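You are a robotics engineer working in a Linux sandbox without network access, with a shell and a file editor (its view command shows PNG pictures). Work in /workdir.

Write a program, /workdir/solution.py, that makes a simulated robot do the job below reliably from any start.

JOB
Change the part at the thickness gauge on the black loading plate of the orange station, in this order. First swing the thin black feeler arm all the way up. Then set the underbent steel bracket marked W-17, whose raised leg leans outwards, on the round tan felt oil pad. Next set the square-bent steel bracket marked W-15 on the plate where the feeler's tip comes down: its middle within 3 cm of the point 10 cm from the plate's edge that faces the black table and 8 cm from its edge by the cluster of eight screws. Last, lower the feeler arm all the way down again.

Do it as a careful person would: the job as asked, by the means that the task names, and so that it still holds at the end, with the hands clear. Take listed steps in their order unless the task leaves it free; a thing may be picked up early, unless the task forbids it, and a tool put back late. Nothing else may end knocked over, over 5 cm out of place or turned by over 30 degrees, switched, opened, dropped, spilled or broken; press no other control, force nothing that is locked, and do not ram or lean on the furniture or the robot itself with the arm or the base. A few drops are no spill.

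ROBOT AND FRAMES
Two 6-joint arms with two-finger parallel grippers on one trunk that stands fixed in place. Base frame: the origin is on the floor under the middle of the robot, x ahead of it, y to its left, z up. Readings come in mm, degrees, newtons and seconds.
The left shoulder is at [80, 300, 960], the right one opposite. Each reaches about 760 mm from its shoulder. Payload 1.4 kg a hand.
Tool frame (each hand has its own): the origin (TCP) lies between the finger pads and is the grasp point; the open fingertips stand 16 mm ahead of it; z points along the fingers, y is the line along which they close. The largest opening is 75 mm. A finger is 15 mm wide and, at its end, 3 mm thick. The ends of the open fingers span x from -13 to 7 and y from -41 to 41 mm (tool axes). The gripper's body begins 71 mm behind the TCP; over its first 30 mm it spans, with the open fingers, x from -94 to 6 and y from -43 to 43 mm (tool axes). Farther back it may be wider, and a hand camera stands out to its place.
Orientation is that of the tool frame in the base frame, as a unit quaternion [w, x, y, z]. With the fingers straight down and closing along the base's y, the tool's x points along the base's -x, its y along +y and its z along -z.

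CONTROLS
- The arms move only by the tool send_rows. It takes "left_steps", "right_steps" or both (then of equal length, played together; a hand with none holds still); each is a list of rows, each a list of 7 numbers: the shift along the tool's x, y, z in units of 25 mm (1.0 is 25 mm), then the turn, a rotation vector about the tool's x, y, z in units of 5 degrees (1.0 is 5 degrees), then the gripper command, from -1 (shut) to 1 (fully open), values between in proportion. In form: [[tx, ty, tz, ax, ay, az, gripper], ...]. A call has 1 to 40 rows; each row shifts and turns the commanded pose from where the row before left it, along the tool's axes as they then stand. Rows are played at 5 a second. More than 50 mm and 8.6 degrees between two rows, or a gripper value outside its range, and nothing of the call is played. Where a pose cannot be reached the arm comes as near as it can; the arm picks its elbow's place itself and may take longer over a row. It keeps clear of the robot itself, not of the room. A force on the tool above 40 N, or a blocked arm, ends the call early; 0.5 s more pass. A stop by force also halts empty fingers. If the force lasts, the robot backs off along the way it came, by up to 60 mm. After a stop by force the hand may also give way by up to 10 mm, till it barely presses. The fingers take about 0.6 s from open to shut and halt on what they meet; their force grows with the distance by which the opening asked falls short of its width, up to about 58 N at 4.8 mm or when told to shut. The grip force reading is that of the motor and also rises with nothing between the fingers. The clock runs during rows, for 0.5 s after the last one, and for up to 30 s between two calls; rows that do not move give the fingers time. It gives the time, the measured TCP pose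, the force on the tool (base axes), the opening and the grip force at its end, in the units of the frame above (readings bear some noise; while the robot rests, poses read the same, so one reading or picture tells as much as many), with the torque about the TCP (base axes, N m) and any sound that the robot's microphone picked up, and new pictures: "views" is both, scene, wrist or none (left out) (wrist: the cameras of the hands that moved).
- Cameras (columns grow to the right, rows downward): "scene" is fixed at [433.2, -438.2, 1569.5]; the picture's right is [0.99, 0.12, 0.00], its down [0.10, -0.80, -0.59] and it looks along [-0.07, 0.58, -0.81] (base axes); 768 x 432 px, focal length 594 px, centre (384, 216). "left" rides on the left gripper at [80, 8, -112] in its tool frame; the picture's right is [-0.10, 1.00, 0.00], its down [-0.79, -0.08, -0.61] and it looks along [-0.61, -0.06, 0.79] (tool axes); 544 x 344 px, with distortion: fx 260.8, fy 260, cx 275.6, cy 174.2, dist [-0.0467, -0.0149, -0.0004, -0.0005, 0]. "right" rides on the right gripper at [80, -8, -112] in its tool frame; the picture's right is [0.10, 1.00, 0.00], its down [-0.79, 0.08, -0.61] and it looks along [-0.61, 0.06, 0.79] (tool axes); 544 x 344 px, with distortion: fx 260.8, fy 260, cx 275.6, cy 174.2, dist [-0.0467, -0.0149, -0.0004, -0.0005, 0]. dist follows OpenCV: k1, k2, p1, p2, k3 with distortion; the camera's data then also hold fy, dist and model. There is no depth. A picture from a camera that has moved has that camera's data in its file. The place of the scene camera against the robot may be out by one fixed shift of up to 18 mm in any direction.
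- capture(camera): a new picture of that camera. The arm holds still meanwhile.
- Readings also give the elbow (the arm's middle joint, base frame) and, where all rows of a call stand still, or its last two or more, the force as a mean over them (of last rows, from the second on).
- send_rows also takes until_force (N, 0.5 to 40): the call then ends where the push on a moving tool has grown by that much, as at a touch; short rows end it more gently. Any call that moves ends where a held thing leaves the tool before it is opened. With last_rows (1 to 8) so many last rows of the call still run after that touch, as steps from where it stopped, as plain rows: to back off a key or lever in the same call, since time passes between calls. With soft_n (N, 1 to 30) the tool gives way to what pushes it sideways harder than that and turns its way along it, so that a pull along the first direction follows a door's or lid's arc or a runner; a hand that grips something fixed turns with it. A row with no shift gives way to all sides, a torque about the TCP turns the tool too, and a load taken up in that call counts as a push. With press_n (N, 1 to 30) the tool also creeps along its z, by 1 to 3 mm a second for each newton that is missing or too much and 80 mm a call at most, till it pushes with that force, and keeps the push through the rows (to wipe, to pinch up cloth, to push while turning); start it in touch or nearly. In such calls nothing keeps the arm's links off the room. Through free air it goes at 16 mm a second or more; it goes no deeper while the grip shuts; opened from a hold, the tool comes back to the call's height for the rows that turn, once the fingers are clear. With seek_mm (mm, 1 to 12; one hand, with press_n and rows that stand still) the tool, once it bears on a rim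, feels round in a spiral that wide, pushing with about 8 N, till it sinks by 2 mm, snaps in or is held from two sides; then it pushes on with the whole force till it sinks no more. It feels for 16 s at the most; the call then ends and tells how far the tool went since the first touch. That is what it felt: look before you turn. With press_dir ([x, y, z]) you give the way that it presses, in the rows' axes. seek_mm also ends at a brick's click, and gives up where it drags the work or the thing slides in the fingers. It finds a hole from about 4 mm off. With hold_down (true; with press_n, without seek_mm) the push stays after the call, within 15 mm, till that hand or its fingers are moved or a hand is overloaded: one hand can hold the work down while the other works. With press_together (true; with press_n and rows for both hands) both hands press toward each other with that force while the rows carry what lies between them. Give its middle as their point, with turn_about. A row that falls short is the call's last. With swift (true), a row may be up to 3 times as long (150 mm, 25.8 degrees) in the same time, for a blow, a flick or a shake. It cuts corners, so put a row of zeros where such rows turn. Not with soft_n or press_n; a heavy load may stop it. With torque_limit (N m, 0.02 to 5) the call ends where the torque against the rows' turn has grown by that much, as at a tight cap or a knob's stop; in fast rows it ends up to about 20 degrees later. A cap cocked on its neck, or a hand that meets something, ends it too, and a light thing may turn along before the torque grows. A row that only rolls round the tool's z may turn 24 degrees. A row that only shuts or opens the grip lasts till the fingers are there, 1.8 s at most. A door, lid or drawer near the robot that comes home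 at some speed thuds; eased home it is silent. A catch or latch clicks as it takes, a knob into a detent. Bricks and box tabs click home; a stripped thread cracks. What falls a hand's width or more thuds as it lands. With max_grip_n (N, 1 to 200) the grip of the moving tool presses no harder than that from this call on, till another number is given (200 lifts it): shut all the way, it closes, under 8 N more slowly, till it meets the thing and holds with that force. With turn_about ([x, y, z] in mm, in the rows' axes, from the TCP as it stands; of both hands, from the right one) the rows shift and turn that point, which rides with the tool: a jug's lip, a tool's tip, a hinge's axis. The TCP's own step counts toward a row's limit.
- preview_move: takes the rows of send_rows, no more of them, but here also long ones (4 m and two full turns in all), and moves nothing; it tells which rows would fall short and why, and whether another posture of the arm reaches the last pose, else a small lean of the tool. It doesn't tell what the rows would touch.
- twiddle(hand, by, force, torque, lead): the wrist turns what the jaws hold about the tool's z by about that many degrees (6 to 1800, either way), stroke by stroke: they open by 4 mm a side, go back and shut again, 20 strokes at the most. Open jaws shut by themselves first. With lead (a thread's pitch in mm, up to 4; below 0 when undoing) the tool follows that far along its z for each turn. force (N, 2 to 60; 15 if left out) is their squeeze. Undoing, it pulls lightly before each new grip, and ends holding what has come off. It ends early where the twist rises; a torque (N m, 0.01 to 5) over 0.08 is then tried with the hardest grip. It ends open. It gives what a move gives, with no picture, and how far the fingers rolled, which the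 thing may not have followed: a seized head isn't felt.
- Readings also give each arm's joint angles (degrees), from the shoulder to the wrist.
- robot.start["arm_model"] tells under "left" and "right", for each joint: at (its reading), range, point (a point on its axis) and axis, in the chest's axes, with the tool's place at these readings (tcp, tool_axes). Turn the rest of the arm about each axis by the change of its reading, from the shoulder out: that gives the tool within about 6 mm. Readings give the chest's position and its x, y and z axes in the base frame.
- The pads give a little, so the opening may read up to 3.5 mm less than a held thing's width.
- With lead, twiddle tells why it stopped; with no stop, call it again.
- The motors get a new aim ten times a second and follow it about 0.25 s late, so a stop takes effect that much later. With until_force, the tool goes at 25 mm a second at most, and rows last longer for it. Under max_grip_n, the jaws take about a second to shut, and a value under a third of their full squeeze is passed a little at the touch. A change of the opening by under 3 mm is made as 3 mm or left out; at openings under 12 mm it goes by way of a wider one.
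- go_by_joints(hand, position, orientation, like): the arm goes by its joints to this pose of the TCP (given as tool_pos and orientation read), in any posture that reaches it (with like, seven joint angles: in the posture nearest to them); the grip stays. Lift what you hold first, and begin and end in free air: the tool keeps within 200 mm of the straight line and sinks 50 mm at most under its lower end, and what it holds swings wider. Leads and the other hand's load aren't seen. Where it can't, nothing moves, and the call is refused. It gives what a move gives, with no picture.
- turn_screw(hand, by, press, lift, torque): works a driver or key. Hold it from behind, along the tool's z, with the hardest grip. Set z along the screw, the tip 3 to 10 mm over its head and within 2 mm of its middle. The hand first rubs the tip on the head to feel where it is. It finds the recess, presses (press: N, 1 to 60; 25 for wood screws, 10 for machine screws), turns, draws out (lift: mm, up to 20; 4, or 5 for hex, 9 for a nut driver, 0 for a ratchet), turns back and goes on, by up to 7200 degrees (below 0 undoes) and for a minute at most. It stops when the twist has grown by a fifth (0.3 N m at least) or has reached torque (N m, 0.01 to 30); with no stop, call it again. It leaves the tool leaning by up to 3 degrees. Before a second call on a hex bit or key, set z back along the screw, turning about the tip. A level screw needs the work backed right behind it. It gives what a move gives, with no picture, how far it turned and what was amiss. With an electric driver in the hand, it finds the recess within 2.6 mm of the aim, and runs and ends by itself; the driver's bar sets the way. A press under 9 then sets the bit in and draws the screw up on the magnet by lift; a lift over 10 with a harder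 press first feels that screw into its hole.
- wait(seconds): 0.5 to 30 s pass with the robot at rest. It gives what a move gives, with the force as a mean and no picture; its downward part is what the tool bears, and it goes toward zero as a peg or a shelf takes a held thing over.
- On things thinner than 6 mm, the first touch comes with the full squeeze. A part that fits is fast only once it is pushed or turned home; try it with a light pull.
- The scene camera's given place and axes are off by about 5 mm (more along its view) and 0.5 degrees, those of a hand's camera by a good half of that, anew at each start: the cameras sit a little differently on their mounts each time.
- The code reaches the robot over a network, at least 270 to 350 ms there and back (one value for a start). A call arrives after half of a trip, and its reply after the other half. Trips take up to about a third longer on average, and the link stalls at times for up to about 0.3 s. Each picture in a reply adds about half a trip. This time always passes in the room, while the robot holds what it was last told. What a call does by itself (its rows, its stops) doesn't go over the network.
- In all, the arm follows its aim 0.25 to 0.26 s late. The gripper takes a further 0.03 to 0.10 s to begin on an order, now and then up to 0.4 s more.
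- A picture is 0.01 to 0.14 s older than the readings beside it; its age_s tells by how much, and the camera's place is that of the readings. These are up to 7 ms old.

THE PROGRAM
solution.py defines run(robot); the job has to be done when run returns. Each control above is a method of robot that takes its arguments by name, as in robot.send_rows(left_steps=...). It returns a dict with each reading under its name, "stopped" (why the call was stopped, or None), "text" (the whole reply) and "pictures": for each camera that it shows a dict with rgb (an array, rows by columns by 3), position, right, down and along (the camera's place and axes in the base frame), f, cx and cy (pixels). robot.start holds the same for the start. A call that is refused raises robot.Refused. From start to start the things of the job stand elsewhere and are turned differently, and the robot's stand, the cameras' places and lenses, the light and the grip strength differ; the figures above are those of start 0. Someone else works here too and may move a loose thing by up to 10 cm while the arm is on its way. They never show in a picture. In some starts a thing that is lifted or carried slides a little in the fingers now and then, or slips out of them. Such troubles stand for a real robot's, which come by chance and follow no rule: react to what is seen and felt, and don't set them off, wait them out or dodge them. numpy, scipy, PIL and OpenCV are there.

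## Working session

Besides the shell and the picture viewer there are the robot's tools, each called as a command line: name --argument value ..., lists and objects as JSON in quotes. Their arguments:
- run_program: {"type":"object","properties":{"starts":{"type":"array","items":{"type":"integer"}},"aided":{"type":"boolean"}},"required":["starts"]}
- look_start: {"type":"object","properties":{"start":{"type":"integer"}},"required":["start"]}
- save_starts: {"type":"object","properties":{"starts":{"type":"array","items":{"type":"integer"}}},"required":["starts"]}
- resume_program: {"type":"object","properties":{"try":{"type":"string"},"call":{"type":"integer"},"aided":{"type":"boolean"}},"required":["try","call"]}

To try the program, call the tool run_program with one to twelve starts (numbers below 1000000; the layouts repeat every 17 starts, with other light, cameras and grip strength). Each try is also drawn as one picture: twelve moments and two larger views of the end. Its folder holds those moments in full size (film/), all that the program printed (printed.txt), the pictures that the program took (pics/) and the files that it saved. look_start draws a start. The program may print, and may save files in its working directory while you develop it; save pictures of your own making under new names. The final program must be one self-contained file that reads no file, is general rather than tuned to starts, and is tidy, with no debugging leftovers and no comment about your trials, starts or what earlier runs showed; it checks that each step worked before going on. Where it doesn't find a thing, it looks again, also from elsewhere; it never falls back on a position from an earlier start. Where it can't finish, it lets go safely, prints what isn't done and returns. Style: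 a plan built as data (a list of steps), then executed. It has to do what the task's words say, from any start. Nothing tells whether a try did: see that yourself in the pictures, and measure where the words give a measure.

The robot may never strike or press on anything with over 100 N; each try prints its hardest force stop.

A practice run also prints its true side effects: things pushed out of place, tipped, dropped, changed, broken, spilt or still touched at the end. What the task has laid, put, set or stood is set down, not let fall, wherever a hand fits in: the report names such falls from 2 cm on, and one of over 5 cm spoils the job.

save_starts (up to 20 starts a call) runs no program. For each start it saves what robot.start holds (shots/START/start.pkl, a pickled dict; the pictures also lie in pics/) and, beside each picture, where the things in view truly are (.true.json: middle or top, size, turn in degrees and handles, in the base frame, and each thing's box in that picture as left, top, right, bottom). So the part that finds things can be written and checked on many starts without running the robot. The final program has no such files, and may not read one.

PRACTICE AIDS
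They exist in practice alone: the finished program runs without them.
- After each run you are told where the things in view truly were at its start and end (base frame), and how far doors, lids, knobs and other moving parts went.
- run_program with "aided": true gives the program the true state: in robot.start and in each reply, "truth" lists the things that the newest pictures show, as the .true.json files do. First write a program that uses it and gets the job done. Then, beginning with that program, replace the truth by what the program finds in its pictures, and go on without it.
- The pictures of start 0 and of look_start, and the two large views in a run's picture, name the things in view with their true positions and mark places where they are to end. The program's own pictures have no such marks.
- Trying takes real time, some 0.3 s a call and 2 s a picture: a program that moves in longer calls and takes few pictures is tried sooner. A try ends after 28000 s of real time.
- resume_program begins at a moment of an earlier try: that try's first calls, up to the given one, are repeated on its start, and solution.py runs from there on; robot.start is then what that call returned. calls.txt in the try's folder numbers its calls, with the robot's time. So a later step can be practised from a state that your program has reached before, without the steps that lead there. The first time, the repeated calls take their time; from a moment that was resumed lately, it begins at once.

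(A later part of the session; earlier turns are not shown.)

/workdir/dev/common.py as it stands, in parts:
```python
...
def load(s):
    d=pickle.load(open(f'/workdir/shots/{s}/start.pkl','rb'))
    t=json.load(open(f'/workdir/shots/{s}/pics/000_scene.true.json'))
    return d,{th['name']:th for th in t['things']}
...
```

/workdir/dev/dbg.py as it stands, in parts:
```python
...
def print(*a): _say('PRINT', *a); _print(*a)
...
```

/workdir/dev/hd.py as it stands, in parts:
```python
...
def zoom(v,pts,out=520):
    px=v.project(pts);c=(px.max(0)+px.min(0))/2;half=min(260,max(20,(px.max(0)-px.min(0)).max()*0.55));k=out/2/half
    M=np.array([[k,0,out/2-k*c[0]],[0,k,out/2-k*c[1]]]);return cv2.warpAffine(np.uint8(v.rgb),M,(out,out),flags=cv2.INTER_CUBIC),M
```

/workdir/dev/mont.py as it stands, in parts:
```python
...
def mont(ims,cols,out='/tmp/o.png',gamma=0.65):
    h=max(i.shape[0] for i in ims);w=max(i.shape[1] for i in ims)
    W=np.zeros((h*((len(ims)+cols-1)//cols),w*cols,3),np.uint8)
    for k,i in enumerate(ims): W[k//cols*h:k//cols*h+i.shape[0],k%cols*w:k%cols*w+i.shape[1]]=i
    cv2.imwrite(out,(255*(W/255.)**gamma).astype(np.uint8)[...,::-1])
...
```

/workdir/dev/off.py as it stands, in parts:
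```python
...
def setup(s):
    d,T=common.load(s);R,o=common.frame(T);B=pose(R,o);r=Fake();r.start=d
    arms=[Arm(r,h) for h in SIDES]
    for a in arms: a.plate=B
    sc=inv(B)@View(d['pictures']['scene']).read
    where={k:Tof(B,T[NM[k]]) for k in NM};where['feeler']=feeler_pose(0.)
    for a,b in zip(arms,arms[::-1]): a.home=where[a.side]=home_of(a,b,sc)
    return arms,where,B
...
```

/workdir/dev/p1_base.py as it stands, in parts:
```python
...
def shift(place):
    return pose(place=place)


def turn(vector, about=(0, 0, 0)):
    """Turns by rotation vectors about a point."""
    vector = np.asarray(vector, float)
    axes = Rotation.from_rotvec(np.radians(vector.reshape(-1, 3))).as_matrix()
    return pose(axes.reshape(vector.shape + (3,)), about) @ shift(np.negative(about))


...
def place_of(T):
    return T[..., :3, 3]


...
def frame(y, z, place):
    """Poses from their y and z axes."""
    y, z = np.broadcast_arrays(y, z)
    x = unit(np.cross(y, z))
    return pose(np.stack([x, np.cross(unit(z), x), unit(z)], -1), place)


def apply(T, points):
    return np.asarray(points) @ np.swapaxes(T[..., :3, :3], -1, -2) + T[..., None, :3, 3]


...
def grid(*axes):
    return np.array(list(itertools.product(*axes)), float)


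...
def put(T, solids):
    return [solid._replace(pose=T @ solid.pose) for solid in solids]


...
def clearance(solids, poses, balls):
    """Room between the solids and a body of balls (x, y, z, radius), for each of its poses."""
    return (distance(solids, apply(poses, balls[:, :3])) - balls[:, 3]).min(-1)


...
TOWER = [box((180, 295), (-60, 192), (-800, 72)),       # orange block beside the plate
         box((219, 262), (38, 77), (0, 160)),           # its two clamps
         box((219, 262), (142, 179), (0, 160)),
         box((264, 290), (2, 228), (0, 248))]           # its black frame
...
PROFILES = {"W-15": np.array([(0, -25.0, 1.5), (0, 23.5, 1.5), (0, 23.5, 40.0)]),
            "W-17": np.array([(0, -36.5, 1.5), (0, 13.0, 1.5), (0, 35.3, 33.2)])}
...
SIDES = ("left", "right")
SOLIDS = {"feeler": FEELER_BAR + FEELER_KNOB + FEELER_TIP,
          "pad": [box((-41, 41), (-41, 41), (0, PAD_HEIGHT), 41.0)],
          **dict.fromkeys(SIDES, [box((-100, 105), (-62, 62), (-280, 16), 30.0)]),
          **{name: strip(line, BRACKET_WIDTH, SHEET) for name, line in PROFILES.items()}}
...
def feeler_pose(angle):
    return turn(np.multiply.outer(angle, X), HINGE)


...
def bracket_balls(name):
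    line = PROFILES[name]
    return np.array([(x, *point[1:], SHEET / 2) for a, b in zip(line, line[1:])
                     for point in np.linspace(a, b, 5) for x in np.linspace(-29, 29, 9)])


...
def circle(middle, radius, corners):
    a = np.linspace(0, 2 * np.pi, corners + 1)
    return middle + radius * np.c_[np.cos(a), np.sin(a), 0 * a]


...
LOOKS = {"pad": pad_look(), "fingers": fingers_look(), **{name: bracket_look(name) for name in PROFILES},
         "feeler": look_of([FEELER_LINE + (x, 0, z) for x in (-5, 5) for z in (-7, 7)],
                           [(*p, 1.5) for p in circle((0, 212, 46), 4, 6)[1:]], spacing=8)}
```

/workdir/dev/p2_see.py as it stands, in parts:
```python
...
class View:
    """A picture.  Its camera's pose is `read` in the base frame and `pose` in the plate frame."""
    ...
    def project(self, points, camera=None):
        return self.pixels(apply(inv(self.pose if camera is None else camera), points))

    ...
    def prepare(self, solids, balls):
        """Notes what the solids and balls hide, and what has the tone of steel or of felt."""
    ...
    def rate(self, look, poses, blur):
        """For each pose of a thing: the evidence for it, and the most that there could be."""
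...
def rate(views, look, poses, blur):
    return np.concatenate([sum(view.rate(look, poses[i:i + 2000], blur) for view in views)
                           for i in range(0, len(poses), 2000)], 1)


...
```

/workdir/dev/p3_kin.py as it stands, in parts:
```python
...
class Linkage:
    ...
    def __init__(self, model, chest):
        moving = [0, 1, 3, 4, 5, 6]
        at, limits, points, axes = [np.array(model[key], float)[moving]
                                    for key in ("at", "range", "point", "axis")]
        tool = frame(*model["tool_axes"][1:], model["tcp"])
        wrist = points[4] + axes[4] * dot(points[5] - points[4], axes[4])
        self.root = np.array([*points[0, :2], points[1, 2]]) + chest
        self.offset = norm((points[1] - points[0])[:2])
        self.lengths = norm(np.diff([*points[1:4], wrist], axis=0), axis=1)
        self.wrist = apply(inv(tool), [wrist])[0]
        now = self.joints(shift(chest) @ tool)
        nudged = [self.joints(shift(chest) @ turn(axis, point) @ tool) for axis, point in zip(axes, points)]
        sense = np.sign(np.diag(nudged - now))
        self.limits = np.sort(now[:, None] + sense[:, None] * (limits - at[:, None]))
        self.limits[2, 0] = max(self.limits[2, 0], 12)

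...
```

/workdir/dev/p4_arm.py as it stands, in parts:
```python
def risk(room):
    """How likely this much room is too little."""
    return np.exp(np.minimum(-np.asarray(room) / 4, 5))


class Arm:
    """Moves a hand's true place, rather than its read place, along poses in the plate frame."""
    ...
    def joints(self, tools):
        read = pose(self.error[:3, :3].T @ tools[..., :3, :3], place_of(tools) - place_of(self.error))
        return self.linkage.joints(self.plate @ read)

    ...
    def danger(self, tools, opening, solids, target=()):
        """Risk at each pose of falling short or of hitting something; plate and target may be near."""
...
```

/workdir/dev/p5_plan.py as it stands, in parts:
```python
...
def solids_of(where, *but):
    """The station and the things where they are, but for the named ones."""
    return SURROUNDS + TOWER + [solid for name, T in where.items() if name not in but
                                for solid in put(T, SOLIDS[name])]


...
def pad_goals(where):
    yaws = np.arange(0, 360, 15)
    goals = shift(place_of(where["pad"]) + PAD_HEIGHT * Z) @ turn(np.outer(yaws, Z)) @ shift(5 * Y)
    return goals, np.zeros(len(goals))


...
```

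```bash
cd /workdir; cut -c1-330 runs/003_start8/trace.txt; grep -v send runs/003_start7/trace.txt
```

```text
    #1 send l n7 t2.1 F[-5.6, -0.1, -4.2] w75.0 g0.0 
  move l to [ 399  301 1016] miss [15.1  0.4 -3.1] [-0  -3.9  0.1] q[  0  26  50 102  -0   0] 
    #2 send r n7 t4.4 F[-5.8, -0.5, -3.1] w75.0 g0.1 
  move r to [ 398 -300 1015] miss [ 4.5  0.8 -2.7] [ 0.1 -1.1  0.2] q[  0  26  51 102  -0  -0] 
    #4 send l n13 t9.1 F[1.7, 0.7, 3.3] w75.0 g0.1 
  move l to [  4 490 264] miss [-1   2.9  1.6] [-0.3 -0.2  0.1] q[-27 -25  93  82  -4   8] 
    #7 send r n17 t14.6 F[1.9, 0.8, 2.1] w75.0 g0.2 
  move r to [-209  275  265] miss [-1.7  0.3  1.6] [ 0.4 -0.2  0.1] q[ 46 -15  87  79  -6  10] 
  #9 fix l n19 [13   2.1 -5.8] [ 4.2 -0.5  0.2]
  #10 fix r n15 [-1.5 -9.1 -3.1] [-1.5  2.3  1.5]
 #11 LOCATE feeler -0.7 q0.24/292 [true -0.0] | pad [119 265   0] y1 t0 q0.82/166 [true [120 265] z0 y-151 t0] | W-17 [ 15 278   0] y9 t0 q0.44/208 [true [ 15 278] z0 y10 t0] | W-15 [ 95 162   0] y-90 t0 q0.48/212 [true [ 95 162] z0 y-89 t0] |
TAKE feeler right risk 0.12 open 36 tilt 30 skew [-0 -0 -0] at [  0 174  31] cpu 6
    #12 send r n15 t24.8 F[-6.0, -1.3, -0.9] w35.9 g0.0 
  move r to [-63 192 114] miss [-1.4  0.6 -1.7] [0.1 0.2 0 ] q[26 15 95 40  9 60] 
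  #13 fix r n9 [-1.4 -7.5 -3.8] [-0.8  2.4  1.9]
    #14 send r n8 t27.8 F[-4.2, -1.1, 1.3] w35.9 g0.1 
  move r to [-29 175  79] miss [-1.9  0.6 -1.3] [ 0.1  0.1 -0 ] q[24 24 93 32 10 74] 
  #15 fix l n19 [12.7  2.1 -6.1] [ 4.3 -0.4  0.2]
  #16 fix r n11 [-1.1 -7.6 -4.6] [-0.8  2.4  1.8]
  moved False
    #18 send r n12 t33.3 F[-3.7, -1.3, 0.9] w35.9 g0.1 
    #19 send r n2 t34.5 F[-4.4, -1.1, 1.9] w35.9 g0.1 
  move r to [  0 175  29] miss [1.5 0.6 0.3] [ 0.1 -0.2  0.1] q[25 34 90 25  9 75] [true -0.0]
    #20 send r n3 t37.0 F[-3.4, -1.6, 0.5] w17.6 g19.0 
    #21 send r n22 t42.2 F[-9.9, 2.3, -1.5] w17.0 g16.4 
  move r to [  0  85 130] miss [-3.1  6.5 -9.2] [ 0.3  3  -0.2] q[ 6 57 38 78 52 68] [true 40.0]
    #22 send r n3 t43.9 F[-5.4, 0.3, -0.5] w35.9 g0.2 
    #23 send r n9 t46.5 F[-0.7, 1.1, -0.7] w35.9 g0.0 
  move r to [-21  81 180] miss [-0   0.1  0 ] [-0.3  0.2 -0.1] q[ 4 54 33 91 51 65] [true 39.7]
    #24 send r n23 t52.0 F[2.5, 0.5, 2.9] w35.9 g0.0 
  move r to [-209  275  265] miss [-2.4  0.5  0.2] [ 0.1 -0.2  0.2] q[ 48 -17  87  77  -7  14] 
  #25 fix l n19 [12.4  2.4 -6.8] [ 4.2 -0.5  0.1]
  #26 fix r n19 [-1.1 -9.5 -3.5] [-1.6  2.5  1.5]
 #27 LOCATE feeler 39.6 q0.30/292 [true 39.7] | pad [119 265   0] y3 t0 q0.81/166 [true [120 265] z0 y-151 t0] | W-17 [ 15 278   0] y9 t0 q0.44/208 [true [ 15 278] z0 y10 t0] | W-15 [ 95 162   0] y-90 t0 q0.44/212 [true [ 95 162] z0 y-89 t0] |
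TAKE W-17 left risk 0.08 open 24 tilt 46 skew [-0 -0  0] at [24 32 29] cpu 16
    #28 send l n16 t67.0 F[-0.7, 2.9, 1.7] w24.1 g0.2 
  move l to [ 32 376  99] miss [ 1.2  2.3 -4 ] [0.3 0.4 0.2] q[-54   6 117  31  37  59] 
  #29 fix l n9 [18.9 -3.8 -0.8] [ 3.7 -2.4 -0.1]
    #30 send l n6 t69.6 F[-1.7, 3.0, -0.1] w24.1 g0.1 
  move l to [ 27 346  77] miss [-1.1 -1.3 -1.2] [-0.2  0.5  0 ] q[-57  16 117  22  40  67] 
  #31 fix l n12 [19.2 -4.6 -1.1] [ 3.7 -2.6 -0.1]
  #32 fix r n16 [-1.3 -8.8 -3.3] [-1.7  2.6  1.6]
  moved False
    #34 send l n12 t75.0 F[-2.7, 2.9, 1.0] w24.1 g0.0 
  move l to [ 33 314  29] miss [-0.2  1.4  0 ] [ 0.1 -0.2  0.3] q[-55  29 112  13  39  68] [true [ 15 278] z0 y10 t0]
    #35 send l n3 t77.1 F[-1.7, 2.0, 0.9] w1.5 g50.0 
    #36 send l n4 t78.8 F[-0.9, -1.0, -2.6] w1.5 g50.5 
  move l to [ 34 313  47] miss [ 0.8  2.7 -2.4] [ 0.7 -0.3 -0 ] q[-55  26 111  17  40  69] [true [ 15 281] z13 y9 t1]
  #37 fix l n16 [16.2 -4.9 -2.9] [ 4  -2.4 -0.3]
  #38 fix r n14 [-1.3 -8.8 -3.5] [-1.8  2.7  1.8]
  in hand W-17 [ 15 280  13] y9 t1 [true [ 15 281] z13 y9 t1] slid [ 1.7 -0.6  1.1] [-1.6  0.6 -0.7] q0.65
  moved False
    #40 send l n18 t85.6 F[-3.0, 1.8, 0.1] w1.5 g49.6 
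    #41 send l n2 t86.9 F[-3.0, 1.4, -0.6] w1.5 g50.2 
  move l to [131 306  66] miss [ 0.5 -1.6 -0.1] [ 0.3  0.3 -0.2] q[-38  25 106  18  33  80] [true [114 268] z32 y15 t3]
  #42 fix l n7 [12.6 -5.8 -3.9] [ 4.2 -1.2 -0.4]
  #43 fix r n19 [-1.3 -8.7 -3.4] [-1.9  2.7  1.8]
  in hand W-17 [114 268  35] y14 t1 [true [114 268] z32 y15 t3] slid [-0.2 -0.3  0.4] [-1   0.1  0.5] q0.57
  moved False
    #45 send l n6 t91.0 F[-0.4, -0.2, 2.6] w1.5 g49.9 
    #46 send l n2 t92.3 F[-2.2, 1.0, 1.6] w1.5 g49.8 
  move l to [131 306  52] miss [-0.4  1.3 -2.1] [0.1 0.6 0 ] q[-38  27 106  16  34  79] [true [118 271] z19 y16 t3]
    #47 send l n3 t93.7 F[0.2, 0.2, 2.6] w1.5 g50.6 
  move l to [131 306  46] miss [ 1.6 -1.1  2 ] [-1  -0.3  0 ] q[-38  28 107  14  34  79] [true [120 268] z19 y16 t1]
    #48 send l n3 t95.4 F[-0.8, 0.8, 0.8] w22.5 g0.0 
    #49 send l n9 t98.0 F[3.8, -3.6, -3.0] w22.5 g0.1 
  move l to [138 340  94] miss [-0.9  1.6 -0.6] [ 0.2 -0.2  0.1] q[-36  15 112  20  33  81] [true [120 269] z19 y15 t0]
    #50 send l n19 t102.7 F[-0.8, -0.6, -1.5] w22.5 g0.1 
  move l to [  4 490 264] miss [-0   1.9  0.9] [-0.5 -0   0 ] q[-28 -30  96  80  -6   5] 
  #51 fix l n21 [12.6  1.8 -6.6] [ 4.3 -0.5  0.2]
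  #52 fix r n21 [-1.7 -9  -3.5] [-1.8  2.6  1.8]
 #53 LOCATE feeler 39.7 q0.33/204 [true 39.7] | pad [119 264   0] y2 t0 q0.33/166 [true [120 265] z0 y-151 t0] | W-17 [121 269  19] y14 t0 q0.36/208 [true [120 269] z19 y15 t0] | W-15 [ 95 162   0] y-90 t0 q0.44/212 [true [ 95 162] z0 y-89 t0] |
TAKE W-15 left risk 0.05 open 24 tilt 24 skew [-0 -0 -0] at [-4 24 26] cpu 28
    #54 send l n21 t118.5 F[-6.2, 3.0, -0.7] w22.5 g0.2 
  move l to [103 217 108] miss [2.5 0.9 2 ] [-0.3 -0   0.4] q[-27  39  55  58  -9  15] 
  #55 fix l n14 [ 9.9 -1.3 -7 ] [ 4.6 -0.5  0.3]
    #56 send l n8 t121.6 F[-4.5, 1.3, 1.0] w22.5 g0.0 
  move l to [119 172  84] miss [0.7 0.5 2.9] [-0.4 -0.1  0.5] q[-26  54  33  65 -10  17] 
  #57 fix l n14 [ 7.3 -0.7 -7.6] [ 4.7 -0.5  0 ]
  #58 fix r n21 [-1.8 -8.8 -3.6] [-1.9  2.6  1.8]
  moved False
    #60 send l n12 t127.0 F[0.0, 0.5, 2.4] w22.5 g0.0 
    #61 send l n2 t128.2 F[-6.5, 3.4, 0.6] w22.5 g0.1 
    #62 send l n2 t129.4 F[-7.0, 2.7, 0.1] w22.5 g0.1 
    #63 send l n2 t130.7 F[1.9, -0.8, -0.1] w22.5 g0.2 
  move l to [119 165  26] miss [ 0.2 -0  -2.5] [0.3 0.4 0.2] q[-26  58  39  56 -10  17] [true [ 95 162] z0 y-89 t0]
    #64 send l n3 t132.5 F[-6.4, 2.7, 0.2] w1.5 g49.7 
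    #65 send l n4 t134.2 F[-1.7, 1.0, -1.0] w1.5 g49.5 
  move l to [118 168  38] miss [-2.6  4.2 -7.9] [ 1.3  0.5 -0.1] q[-26  58  37  59 -10  17] [true [ 92 170] z8 y-90 t2]
  #66 fix l n12 [ 9.3  0.3 -8.5] [ 4.7 -0.5  0.2]
  #67 fix r n20 [-2.1 -9.5 -3.6] [-1.8  2.5  1.9]
  in hand W-15 [ 92 170   9] y-90 t2 [true [ 93 169] z8 y-90 t2] slid [-2.7 -1.4 -4.9] [0.3 0.1 0.3] q0.52
  moved False
    #69 send l n14 t140.0 F[5.2, -4.0, -0.7] w1.5 g49.9 
    #70 send l n2 t141.3 F[-1.4, 1.7, -2.0] w1.5 g50.2 
  move l to [ 39 220  38] miss [-0.6  1.9  0.3] [ 0.6  0.3 -0.1] q[-36  39  72  43   7 -19] [true [ 23 206] z17 y-60 t1]
  #71 fix l n13 [12.9 -0  -7.5] [ 4.8 -1.1  0.1]
  #72 fix r n20 [-1.9 -9.4 -3.6] [-1.8  2.6  1.9]
  in hand W-15 [ 22 205  18] y-61 t1 [true [ 23 206] z18 y-60 t1] slid [-0.2 -0.2  0.1] [ 0.3 -1.6  0.6] q0.62
  moved False
    #74 send l n6 t145.4 F[1.4, -0.3, 0.8] w1.5 g50.1 
    #75 send l n2 t146.7 F[-4.3, 3.8, -0.7] w1.5 g50.0 
    #76 send l n2 t147.9 F[-4.4, 3.1, -0.4] w1.5 g50.1 
  move l to [ 39 220  24] miss [-0.5  1.1 -0.5] [ 0.6  0.1 -0.2] q[-36  41  71  43   6 -20] [true [ 20 206] z3 y-59 t2]
    #77 send l n3 t149.4 F[2.0, -1.1, 3.7] w1.5 g50.4 
  move l to [ 39 220  18] miss [-1.2 -1.5  2.1] [-0.3  0.3 -0.3] q[-36  41  72  42   6 -20] [true [ 19 203] z0 y-59 t1]
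    #78 send l n3 t151.0 F[2.3, -0.9, 2.7] w22.5 g0.1 
    #79 send l n9 t153.7 F[0.9, -0.2, -2.4] w22.5 g0.1 
  move l to [ 40 214  77] miss [-0.5  1.3 -2.2] [0.1 0.2 0.1] q[-35  39  62  54   6 -20] [true [ 19 203] z0 y-60 t0]
    #80 send l n21 t158.8 F[-0.6, -1.8, -2.5] w22.5 g0.2 
  move l to [  4 490 264] miss [0.2 1.7 0.6] [-0.3 -0.2  0.2] q[-28 -29  95  80  -6   5] 
  #81 fix l n22 [12.6  2.2 -7.2] [ 4.2 -0.5  0.2]
  #82 fix r n22 [-1.9 -9.7 -3.5] [-1.8  2.5  1.9]
 #83 LOCATE feeler 39.6 q0.34/215 [true 39.7] | pad [119 264   0] y4 t0 q0.32/166 [true [120 265] z0 y-151 t0] | W-17 [121 269  19] y15 t0 q0.34/208 [true [120 269] z19 y15 t0] | W-15 [ 18 203   0] y-61 t0 q0.49/206 [true [ 19 203] z0 y-60 t0] |
TAKE feeler right risk 0.07 open 36 tilt 12 skew [-0  0 -0] at [  1 153  24] cpu 34
    #84 send r n18 t169.3 F[-6.5, -1.7, -2.2] w35.9 g0.1 
  move r to [-52  81 164] miss [-1.4 -0   0 ] [0  0.2 0.3] q[15 36 47 81  5 58] 
  #85 fix r n5 [-2.2 -3.3 -0.6] [-0.6  1.7  2.1]
    #86 send r n8 t172.4 F[-9.2, -1.8, -3.3] w35.9 g0.1 
  move r to [-10  60 144] miss [-1  -0.2 -1.5] [ 0   0.2 -0.1] q[14 56 17 94  5 72] 
  #87 fix l n23 [13.1  2  -6.6] [ 4  -0.5  0.2]
  #88 only 2 screws
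  moved True
PRINT Traceback (most recent call last):
  File "solution.py", line 1147, in run
    try: _run(_Robot(robot))
         ~~~~^^^^^^^^^^^^^^^
  File "solution.py", line 1084, in run
    act()
    ~~~^^
  File "solution.py", line 1083, in <lambda>
    lambda: cell.swing_feeler(DOWN)):
            ~~~~~~~~~~~~~~~~~^^^^^^
  File "solution.py", line 1031, in swing_feeler
    self.take("feeler", hold, 20)
    ~~~~~~~~~^^^^^^^^^^^^^^^^^^^^
  File "solution.py", line 1141, in _take2
    return _take(s, name, h, *a)
  File "solution.py", line 1015, in take
    raise Trouble("something on the plate has been moved")
<run_path>.Trouble: something on the plate has been moved

cpu 35
  move l to [ 397  302 1015] miss [ 4.7  0.3 -2.7] [ 0.1 -1  -0 ] q[  0  26  51 102   0   0] 
  move r to [ 397 -301 1014] miss [ 6.1  0.5 -3.9] [ 0.1 -1.1  0 ] q[  0  26  51 102  -0  -0] 
  move l to [  5 490 264] miss [-2   1.3  1.5] [-0.3 -0.1 -0.2] q[-34 -16  88  78  -1   1] 
  move r to [-209  276  264] miss [-0.8 -0.8  1.3] [ 0.2 -0.3  0.2] q[ 33 -17  88  78   1  -2] 
  #9 fix l n19 [-8.5  3.6 -0.2] [0.8 2  2 ]
  #10 fix r n16 [-11.8   2.3   6.5] [ 1  -1.9 -1.4]
 #11 LOCATE feeler -0.6 q0.15/267 [true -0.0] | pad [147 264   0] y-1 t0 q0.74/166 [true [148 264] z0 y-105 t0] | W-17 [ 27 251   0] y-132 t0 q0.47/212 [true [ 27 250] z0 y-133 t0] | W-15 [ 94 150   0] y-17 t0 q0.35/188 [true [ 94 151] z0 y-16 t0] |
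TAKE feeler right risk 0.13 open 36 tilt 42 skew [-0 -0 -0] at [  1 173  29] cpu 6
  move r to [-64 194 114] miss [-0.7  0.6 -1.5] [0.1 0.2 0.3] q[ 28  13 101  28 -17  57] 
  #13 fix r n10 [-10.8   1.5   6.4] [ 1  -2  -0.7]
  move r to [-28 175  78] miss [ 1   1.2 -2 ] [ 0.1 -0.1  0.1] q[ 29  24  96  25 -22  73] 
  #15 fix l n19 [-8.6  3.6  0.1] [0.9 2.1 2 ]
  #16 fix r n10 [-11   -1.5   5.7] [ 0.8 -2.1 -1.2]
  moved True
PRINT Traceback (most recent call last):
  File "solution.py", line 1147, in run
    try: _run(_Robot(robot))
         ~~~~^^^^^^^^^^^^^^^
  File "solution.py", line 1084, in run
    act()
    ~~~^^
  File "solution.py", line 1080, in <lambda>
    for act in (lambda: cell.swing_feeler(UP),
                        ~~~~~~~~~~~~~~~~~^^^^
  File "solution.py", line 1031, in swing_feeler
    self.take("feeler", hold, 20)
    ~~~~~~~~~^^^^^^^^^^^^^^^^^^^^
  File "solution.py", line 1141, in _take2
    return _take(s, name, h, *a)
  File "solution.py", line 1015, in take
    raise Trouble("something on the plate has been moved")
<run_path>.Trouble: something on the plate has been moved

cpu 7
```

View /workdir/runs/003_start8/film.png

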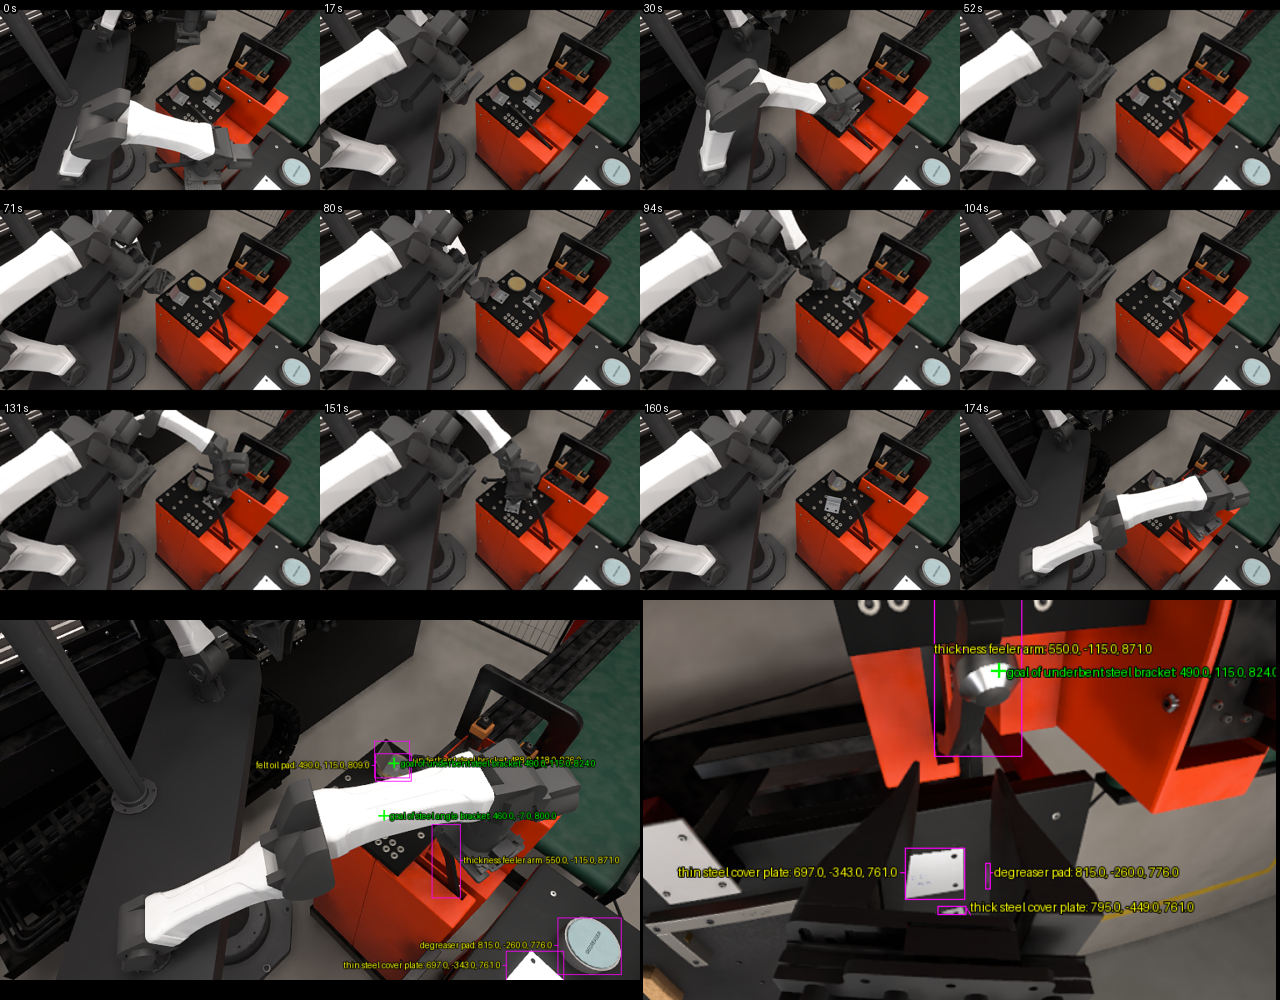

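```bash
cd /workdir/dev; cat >> hd.py <<'E'
def views_of(L):
    out={}
    for k,d in L['views'].items():
        v=View(dict(rgb=d['rgb'],down=d['read'][:3,1],along=d['read'][:3,2],position=d['read'][:3,3],f=d['focal'][0],fy=d['focal'][1],cx=d['centre'][0]+.5,cy=d['centre'][1]+.5,dist=d['lens']))
        v.pose=d['pose'];v.exact=d['exact'];out[k]=v
    balls=[]
    for h,(tool,w,cam,err,read,plate) in L['tools'].items():
        a=ARMS[h];a.plate=plate;balls.append(np.c_[a.balls(tool,w)])
    for v in out.values(): v.prepare(TOWER,np.concatenate(balls))
    return out
class Fake: pass
if 'Arm' in globals():
    _r=Fake();_r.start=common.load(0)[0];ARMS={h:Arm(_r,h) for h in SIDES}
def truth_of(L):
    B=L['B'];w={}
    for k,x in L['truth'].items():
        w[k]=feeler_pose(float(x)) if k=='feeler' else inv(B)@shift([*x['centre'][:2],x['foot_top_z'][0]])@turn(x['yaw']*Z)
    return w
E
cat > all.py <<'E'
exec(''.join(open('/workdir/dev/'+f).read() for f in('p1_base.py','p2_see.py','p3_kin.py','p4_arm.py','p5_plan.py','p6_job.py','hd.py')))
E
cat > show.py <<'E'
exec(open('all.py').read())
log=pickle.load(open(f'../runs/{sys.argv[1]}/log.pkl','rb'));ims=[]
print([L['n'] for L in log])
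for L in log:
    if str(L['n']) not in sys.argv[2:]: continue
    w=truth_of(L) if L['B'] is not None else L['where']
    for k,v in views_of(L).items():
        im,M=zoom(v,grid((-50,180),(110,330),(0,40)),600)
        m=cv2.warpAffine(np.uint8(v.depth<9e3),M,(600,600));cv2.drawContours(im,cv2.findContours(m,cv2.RETR_LIST,cv2.CHAIN_APPROX_NONE)[0],-1,(0,0,255),1)
        for n,T in w.items():
            if n not in LOOKS: continue
            for p in v.project(apply(T,LOOKS[n].edges)): cv2.circle(im,tuple(np.int32((p*M[0,0]+M[:,2])*8)),8,(0,255,0),-1,cv2.LINE_AA,3)
            print(k,n,v.rate(LOOKS[n],T[None],1.2).ravel(),end=' ')
        print();ims.append(im)
mont(ims,3)
E
python3 show.py 003_start8 11 83 89;  sed -i 's/max(self.limits\[2, 0\], 12)/max(self.limits[2, 0], 18)/' p3_kin.py; python3 off.py 1 3 14 10 11| sed 's/\. /  /g; s/\.\]/]/g; s/  */ /g'
```

```text
[11, 17, 27, 33, 39, 44, 53, 59, 68, 73, 83, 89]
left feeler [10.9 97.5] left W-17 [ 9.5 66.8] left pad [38.5 55.5] left W-15 [23.3 70.8] 
right feeler [16.4 97.5] right W-17 [33.9 70.8] right pad [50.2 55.5] right W-15 [28.1 70.8] 
scene feeler [38.2 97.5] scene W-17 [48.5 70.8] scene pad [53.6 55.5] scene W-15 [52.9 70.8] 
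left feeler [10.9 19.5] left W-17 [13.5 66. ] left pad [ 6.3 55.5] left W-15 [19.5 64.8] 
right feeler [38.6 97.5] right W-17 [22.8 70.8] right pad [21.6 55.5] right W-15 [39.3 70.8] 
scene feeler [25.7 97.5] scene W-17 [33.5 70.8] scene pad [25.  55.5] scene W-15 [41.  70.8] 
left feeler [ 9.1 19.5] left W-17 [13.2 66. ] left pad [ 6.2 55.5] left W-15 [18.7 64.8] 
right feeler [-7.  97.5] right W-17 [0. 0.] right pad [0. 0.] right W-15 [0. 0.] 
scene feeler [-1.5 42. ] scene W-17 [28.8 37. ] scene pad [ 2.6 24.5] scene W-15 [0. 0.] 
1 [ 319 192 1064] [-20 -13 85 78 -7 13] [ 350 -148 1064] [ 25 -3 77 78 10 -17] W-17 [ 33 273] 151 W-15 [127 173] -92 pad [153 292] 103
 up r risk 0.16 hold 0.13 open 36 tilt 45 skew [0 0 0] at [ 0 174 31] q [20 43 83 12 18 71] goal [ 0 -22] 0 0.3s
 W17 l risk 0.62 hold 0.12 open 75 tilt 48 skew [ 0 0 -0] at [ 0 23 17] q [-23 41 82 22 -35 40] goal [158 292] -90 6.9s
 W15 l risk 0.76 hold 0.35 open 29 tilt 41 skew [12 -0 -0] at [-24 24 25] q [-20 56 50 33 -9 28] goal [ 13 201] -90 11.7s
 down r risk 0.28 hold 0.19 open 36 tilt 23 skew [ 0 -0 -0] at [ 2 153 24] q [17 58 25 74 -3 83] goal [0 0] 0 11.9s
3 [ 285 158 1064] [-32 -17 88 78 -2 3] [ 315 -183 1064] [ 21 -12 85 80 12 -21] W-17 [ 18 298] 43 W-15 [124 151] -92 pad [152 243] 171
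 up r risk 0.12 hold 0.10 open 36 tilt 41 skew [-0 -0 -0] at [ 1 173 29] q [ 30 33 94 18 -22 76] goal [ 0 -22] 0 0.3s
 W17 l risk 0.47 hold 0.09 open 24 tilt 51 skew [0 0 0] at [10 33 30] q [ -22 29 126 -20 -27 -108] goal [151 247] 15 6.2s
 W15 l risk 0.71 hold 0.40 open 39 tilt 49 skew [12 2 15] at [-16 24 25] q [-28 54 59 18 5 12] goal [ 19 204] -60 9.8s
 down r risk 0.13 hold 0.11 open 36 tilt 26 skew [ 0 -0 -0] at [ 1 173 29] q [ 9 48 42 72 20 74] goal [0 0] 0 10.0s
14 [ 287 158 1065] [-32 -16 88 79 -2 3] [ 315 -183 1064] [ 21 -12 85 80 12 -21] W-17 [ 18 300] -143 W-15 [143 137] -75 pad [154 266] 0
 up r risk 0.12 hold 0.10 open 36 tilt 41 skew [-0 -0 -0] at [ 1 173 29] q [ 30 33 93 18 -22 76] goal [ 0 -22] 0 0.2s
 W17 l risk 1.27 hold 0.12 open 75 tilt 48 skew [ 0 0 -0] at [ 0 23 17] q [-41 31 101 5 24 -23] goal [159 266] -90 6.7s
 W15 r risk 2.33 hold 0.98 open 75 tilt 48 skew [ 0 0 -20] at [ 0 19 22] q [27 70 27 35 9 -9] goal [ 16 201] -70 9.5s
 down r risk 0.18 hold 0.16 open 36 tilt 23 skew [ 0 -0 -0] at [ 1 153 25] q [10 46 48 66 9 77] goal [0 0] 0 9.8s
10 [ 230 328 1047] [ 9 -30 97 90 0 -1] [ 283 41 1075] [ 55 10 62 74 9 -13] W-17 [ 38 200] 1 W-15 [145 168] -5 pad [145 308] -103
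 up l risk 0.25 hold 0.20 open 36 tilt 50 skew [-0 0 0] at [ 0 173 28] q [ 2 15 127 -12 -1 1] goal [ 0 -22] 0 0.6s
 W17 l risk 0.27 hold 0.08 open 24 tilt 46 skew [-0 -0 -0] at [24 32 29] q [-12 21 128 4 39 77] goal [141 310] 60 5.9s
 W15 l risk 0.87 hold 0.04 open 24 tilt 32 skew [-0 0 -0] at [-3 24 26] q [ 15 30 90 48 30 -67] goal [ 19 204] -60 14.5s
 down l risk 0.25 hold 0.20 open 36 tilt 10 skew [-0 0 0] at [ 0 173 28] q [ 1 54 24 92 -0 1] goal [0 0] 0 15.0s
11 [ 284 156 1064] [-32 -17 88 78 -1 2] [ 315 -183 1064] [ 21 -12 84 80 12 -21] W-17 [ 13 289] -14 W-15 [ 83 154] 118 pad [126 308] -99
 up r risk 0.13 hold 0.10 open 36 tilt 41 skew [-0 -0 -0] at [ 1 173 29] q [ 30 33 93 18 -22 76] goal [ 0 -22] 0 0.2s
 W17 l risk 0.36 hold 0.08 open 24 tilt 46 skew [-0 -0 0] at [24 32 29] q [-46 29 117 -6 24 102] goal [125 313] 15 9.9s
 W15 l risk 0.50 hold 0.08 open 34 tilt 40 skew [ 0 0 -15] at [-18 24 25] q [-34 67 29 44 1 -1] goal [ 7 216] 20 14.1s
 down r risk 0.18 hold 0.15 open 36 tilt 23 skew [ 0 -0 -0] at [ 1 153 25] q [10 46 48 66 9 77] goal [0 0] 0 14.4s
```

View /tmp/o.png

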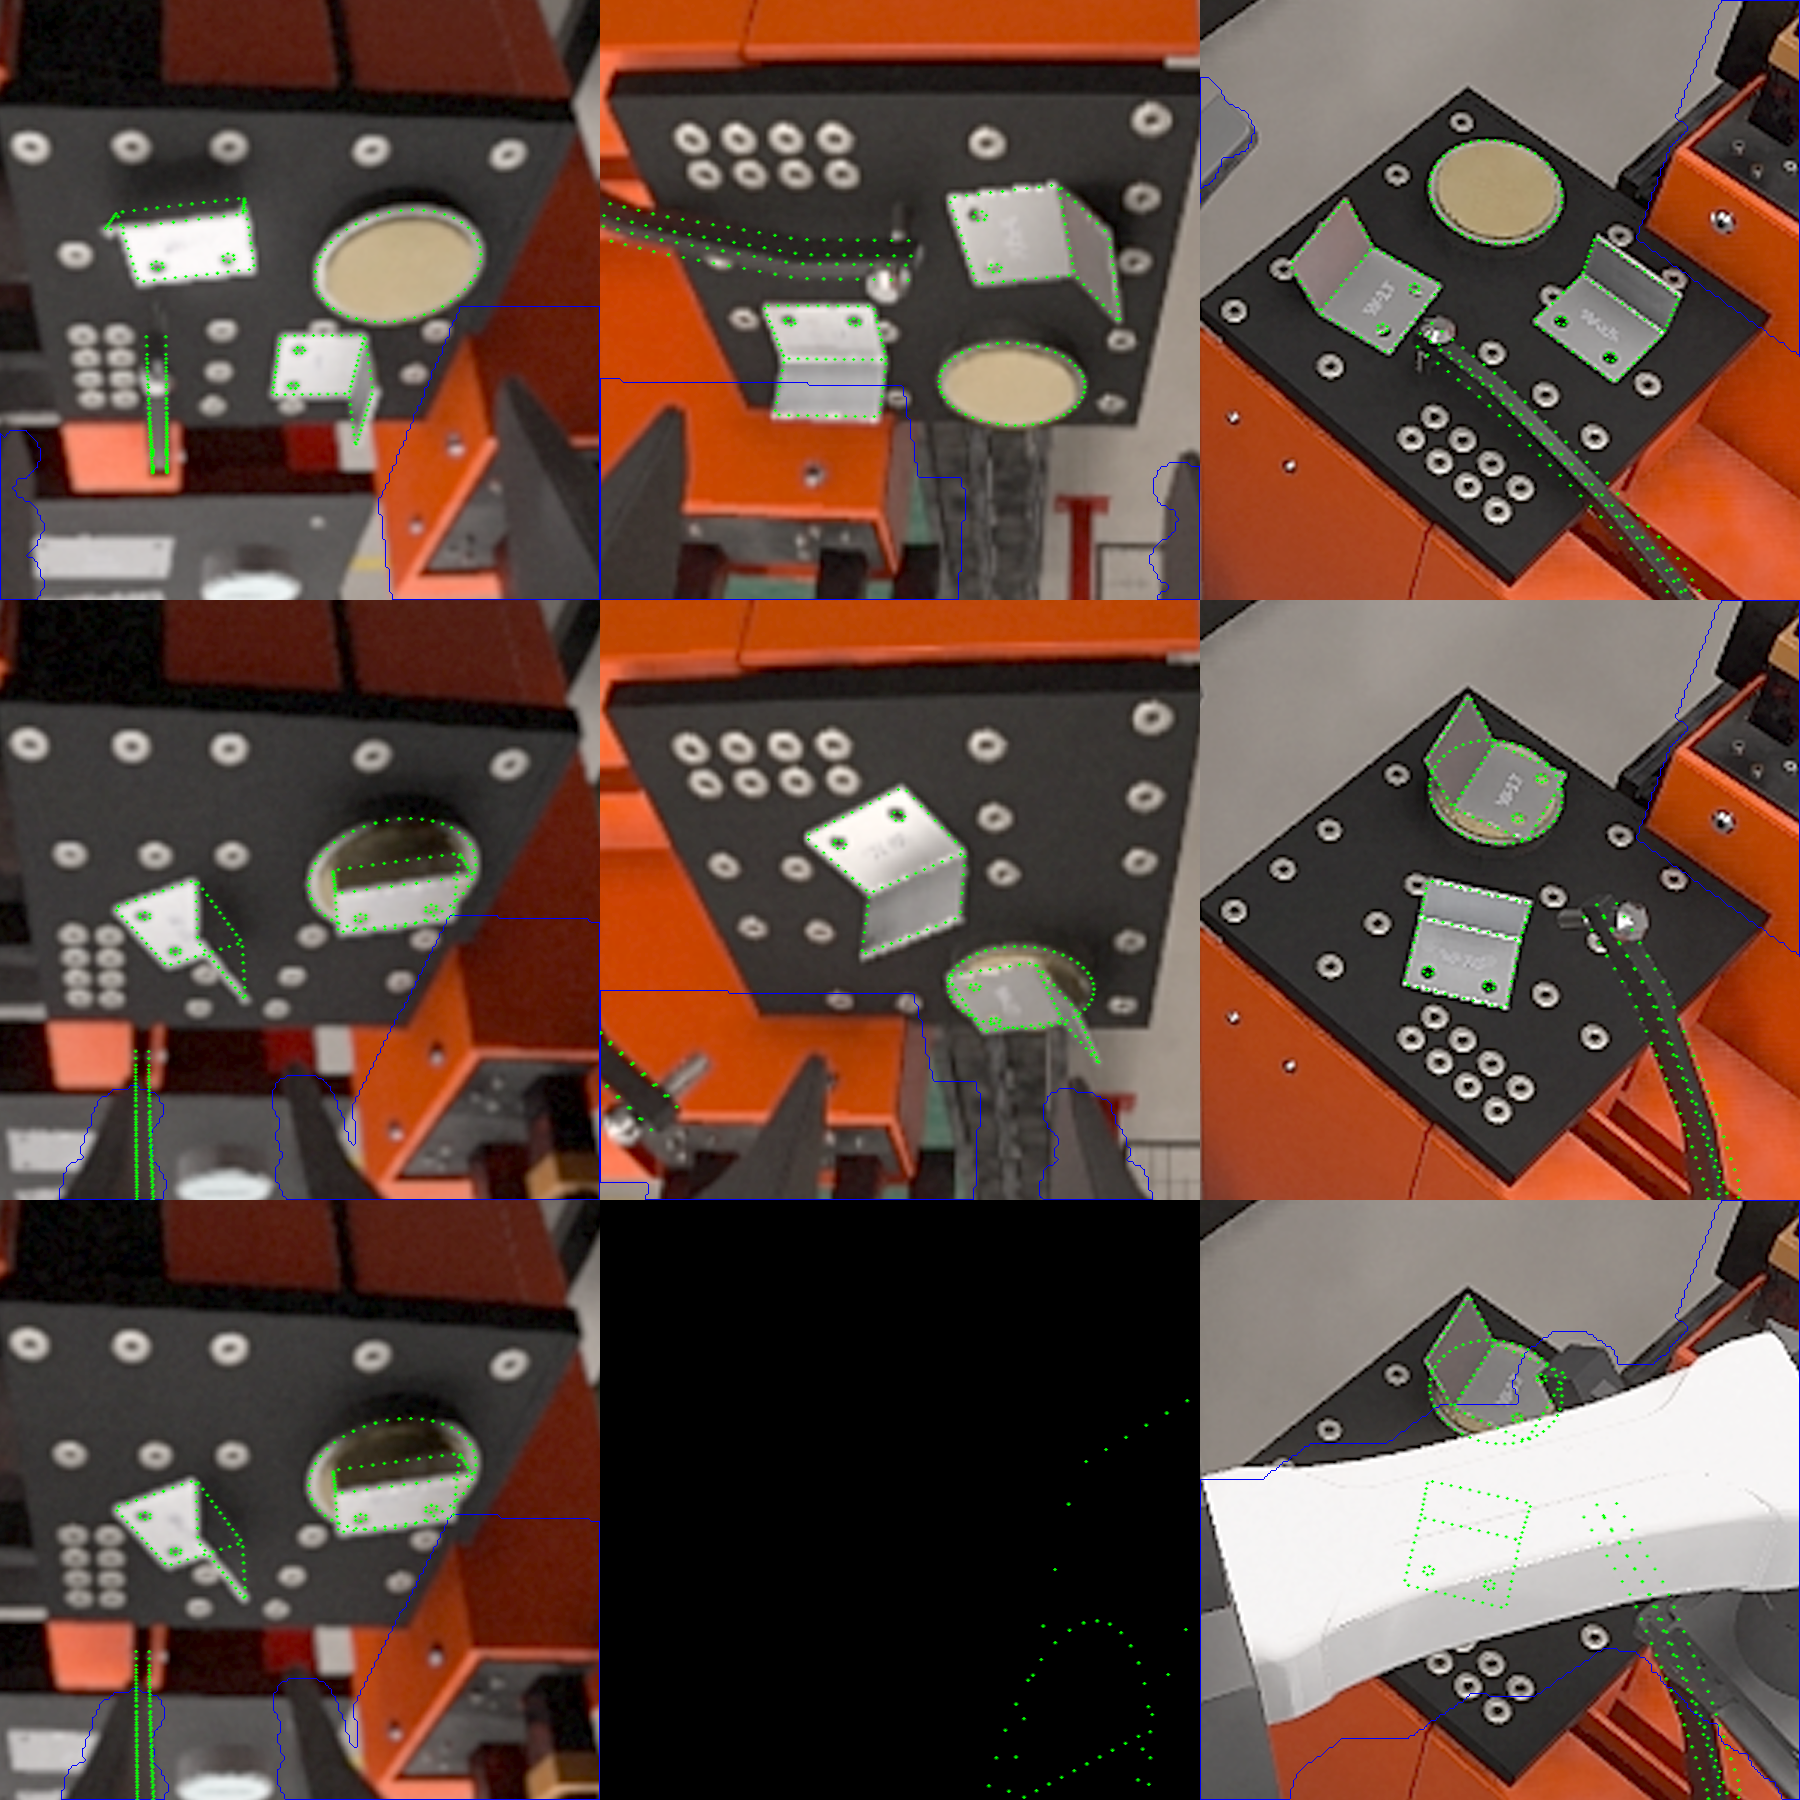

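```bash
cd /workdir/dev; cat > t12.py <<'E'
__name__='x'
exec(open('off.py').read())
rng=np.random.default_rng(0)
def ev(arm,where,P,kind,flip):
    name='W-15';_,bend,top=PROFILES[name];up=Z;across=Y
    sl,al,dp,tw,ln=P.T
    if kind=='p':
        G=shift(top-np.outer(dp,up)+np.outer(al,X))@turn(np.outer(sl,across))@frame(across,-up,0*X)@turn(flip*Z)@shift(4*X);op=np.minimum(75,np.round((20+.6*abs(tw)+.4*abs(ln))/4)*4)
    else:
        G=shift(top-np.outer(dp,up)+np.outer(al-20,Y))@turn(np.outer(sl,X))@frame(X,-Z,0*X)@turn(flip*Z)@shift(6*X);op=75+0*sl
    sq=where[name]@G;tool=turn(np.outer(tw,Z),place_of(sq))@turn(np.outer(ln,where[name][:3,0 if kind=='p' else 1]),place_of(sq))@sq
    r=np.zeros(len(P))
    for o in set(op): r[op==o]=arm.danger(tool[op==o],o,solids_of(where,name,arm.side),put(where[name],SOLIDS[name]))
    r+=risk(clearance(solids_of(where,name,arm.side),tool@inv(G),bracket_balls(name))+8)
    return r,tool
for s in map(int,sys.argv[1:]):
    arms,where,B=setup(s)
    for lab,w in(('down',where),('up',{**where,'feeler':feeler_pose(40.)}),('pad',{**where,'feeler':feeler_pose(40.),'W-17':pad_goals(where)[0][18]})):
        for arm in arms:
          for kind,lo,hi in(('p',(-75,-21,12,-45,-12),(75,21,12,45,12)),('p',(-75,-26,3,-45,-12),(75,26,14,45,12)),('p',(-75,-26,3,-50,-30),(75,26,14,50,30)),('w',(-75,16,4,-25,-15),(75,24,20,25,15))):
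            best=(9,)
            for flip in(0,180):
                lo,hi=np.array(lo),np.array(hi);P=rng.uniform(lo,hi,(1500,5))
                for it in range(4):
                    r,tool=ev(arm,w,P,kind,flip);i=np.argsort(r)[:20]
                    if r[i[0]]<best[0]: best=(round(r[i[0]],2),P[i[0]].round(),arm.joints(tool[i[0]]).round())
                    P=np.clip(np.repeat(P[i],20,0)+rng.normal(size=(400,5))*(hi-lo)/12/(it+1),lo,hi)
            if best[0]<1: print(s,lab,arm.side,kind,hi,*best)
E
python3 t12.py 14 1 > /tmp/a.txt & python3 t12.py 3 >/tmp/b.txt; wait; cat /tmp/a.txt /tmp/b.txt | sed 's/\. /  /g; s/\.\]/]/g; s/  */ /g'
```

```text
14 down left p [75 26 14 45 12] 0.68 [-47 -26 6 -2 12] [-27 54 58 21 5 12]
14 down left p [75 26 14 50 30] 0.68 [-42 -26 6 -2 12] [-27 57 48 32 6 11]
14 down right w [75 24 20 25 15] 0.42 [ 45 19 6 -14 -15] [ 30 69 29 35 1 -22]
14 up left p [75 21 12 45 12] 0.94 [-46 -20 12 -1 12] [-27 56 55 22 5 12]
14 up left p [75 26 14 45 12] 0.75 [-47 -25 14 -2 12] [-27 55 58 20 5 12]
14 up left p [75 26 14 50 30] 0.64 [-50 -26 4 -2 11] [-26 52 63 14 2 12]
14 up right w [75 24 20 25 15] 0.2 [ 47 16 5 -15 -9] [ 28 67 31 34 7 -18]
14 pad left p [75 26 14 45 12] 0.68 [-49 -26 12 -2 12] [-27 53 61 15 4 12]
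14 pad left p [75 26 14 50 30] 0.74 [-44 -26 7 -1 12] [-27 56 53 26 6 11]
14 pad right w [75 24 20 25 15] 0.21 [ 47 16 4 -15 -7] [ 28 68 30 35 8 -17]
1 down left p [75 21 12 45 12] 0.16 [-45 -21 12 2 11] [-19 54 58 24 -10 26]
1 down left p [75 26 14 45 12] 0.12 [-49 -26 5 1 6] [-17 52 62 20 -18 24]
1 down left p [75 26 14 50 30] 0.09 [-48 -26 6 0 10] [-18 51 63 19 -15 27]
1 down left w [75 24 20 25 15] 0.11 [ 38 21 4 -19 -15] [-24 65 31 48 19 -47]
1 up left p [75 21 12 45 12] 0.16 [-45 -21 12 -2 12] [-19 54 58 23 -14 30]
1 up left p [75 26 14 45 12] 0.1 [-48 -26 5 3 9] [-18 51 62 19 -13 24]
1 up left p [75 26 14 50 30] 0.1 [-46 -26 6 0 11] [-18 52 61 22 -14 27]
1 up left w [75 24 20 25 15] 0.07 [ 53 18 4 -7 -10] [-30 68 30 46 43 -56]
1 up right w [75 24 20 25 15] 0.06 [ 54 16 4 -0 -10] [ 33 70 30 25 2 -14]
1 pad left p [75 21 12 45 12] 0.16 [-45 -19 12 2 12] [-19 54 58 23 -11 27]
1 pad left p [75 26 14 45 12] 0.09 [-48 -26 5 3 10] [-18 51 63 19 -13 25]
1 pad left p [75 26 14 50 30] 0.09 [-49 -26 5 1 9] [-18 51 63 18 -15 26]
1 pad left w [75 24 20 25 15] 0.06 [ 52 18 5 -12 -6] [-29 67 31 45 40 -49]
1 pad right w [75 24 20 25 15] 0.07 [55 18 5 -2 -9] [ 32 71 29 25 2 -12]
3 down left p [75 21 12 45 12] 0.16 [-47 6 12 15 12] [-29 59 49 24 6 11]
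3 down left p [75 26 14 45 12] 0.12 [-47 10 3 15 12] [-29 60 45 27 6 11]
3 down left p [75 26 14 50 30] 0.11 [-50 -26 3 5 15] [-26 49 68 12 -2 21]
3 down left w [75 24 20 25 15] 0.2 [ 36 16 4 -9 -15] [-37 71 27 55 30 111]
3 down right p [75 21 12 45 12] 0.34 [-53 -11 12 22 11] [ 38 72 24 45 -41 53]
3 down right p [75 26 14 45 12] 0.27 [-54 7 7 22 12] [ 36 71 25 44 -40 52]
3 down right p [75 26 14 50 30] 0.22 [-52 -15 4 6 26] [ 39 70 27 47 -47 77]
3 down right w [75 24 20 25 15] 0.1 [45 20 4 20 -8] [ 26 66 31 41 20 -32]
3 up left p [75 21 12 45 12] 0.16 [-52 -6 12 16 11] [-28 54 62 11 4 11]
3 up left p [75 26 14 45 12] 0.12 [-45 22 3 15 12] [-29 66 33 36 7 10]
3 up left p [75 26 14 50 30] 0.12 [-52 -23 3 6 14] [-26 49 70 7 -3 20]
3 up left w [75 24 20 25 15] 0.11 [ 51 17 6 -21 -4] [-34 68 29 45 39 -45]
3 up right p [75 21 12 45 12] 0.34 [-52 21 12 30 8] [ 34 70 27 40 -33 41]
3 up right p [75 26 14 45 12] 0.3 [-53 11 3 34 3] [ 35 70 26 40 -35 35]
3 up right p [75 26 14 50 30] 0.23 [-50 14 5 15 20] [ 35 69 29 42 -38 62]
3 up right w [75 24 20 25 15] 0.07 [ 45 17 4 -17 6] [28 63 38 34 2 6]
3 pad left p [75 21 12 45 12] 0.16 [-50 -5 12 15 12] [-28 55 59 15 5 12]
3 pad left p [75 26 14 45 12] 0.13 [-44 -25 4 8 12] [-27 52 59 24 -0 17]
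3 pad left p [75 26 14 50 30] 0.11 [-53 -25 5 6 15] [-26 49 72 5 -3 21]
3 pad left w [75 24 20 25 15] 0.11 [ 52 17 4 -19 -5] [-34 69 28 47 40 -47]
3 pad right p [75 21 12 45 12] 0.34 [-51 19 12 25 12] [ 34 71 27 41 -34 48]
3 pad right p [75 26 14 45 12] 0.31 [-54 13 3 31 6] [ 35 69 30 38 -36 39]
3 pad right p [75 26 14 50 30] 0.22 [-52 -11 5 6 25] [ 38 71 26 48 -46 76]
3 pad right w [75 24 20 25 15] 0.07 [ 49 17 4 -16 5] [28 60 47 24 3 4]
```

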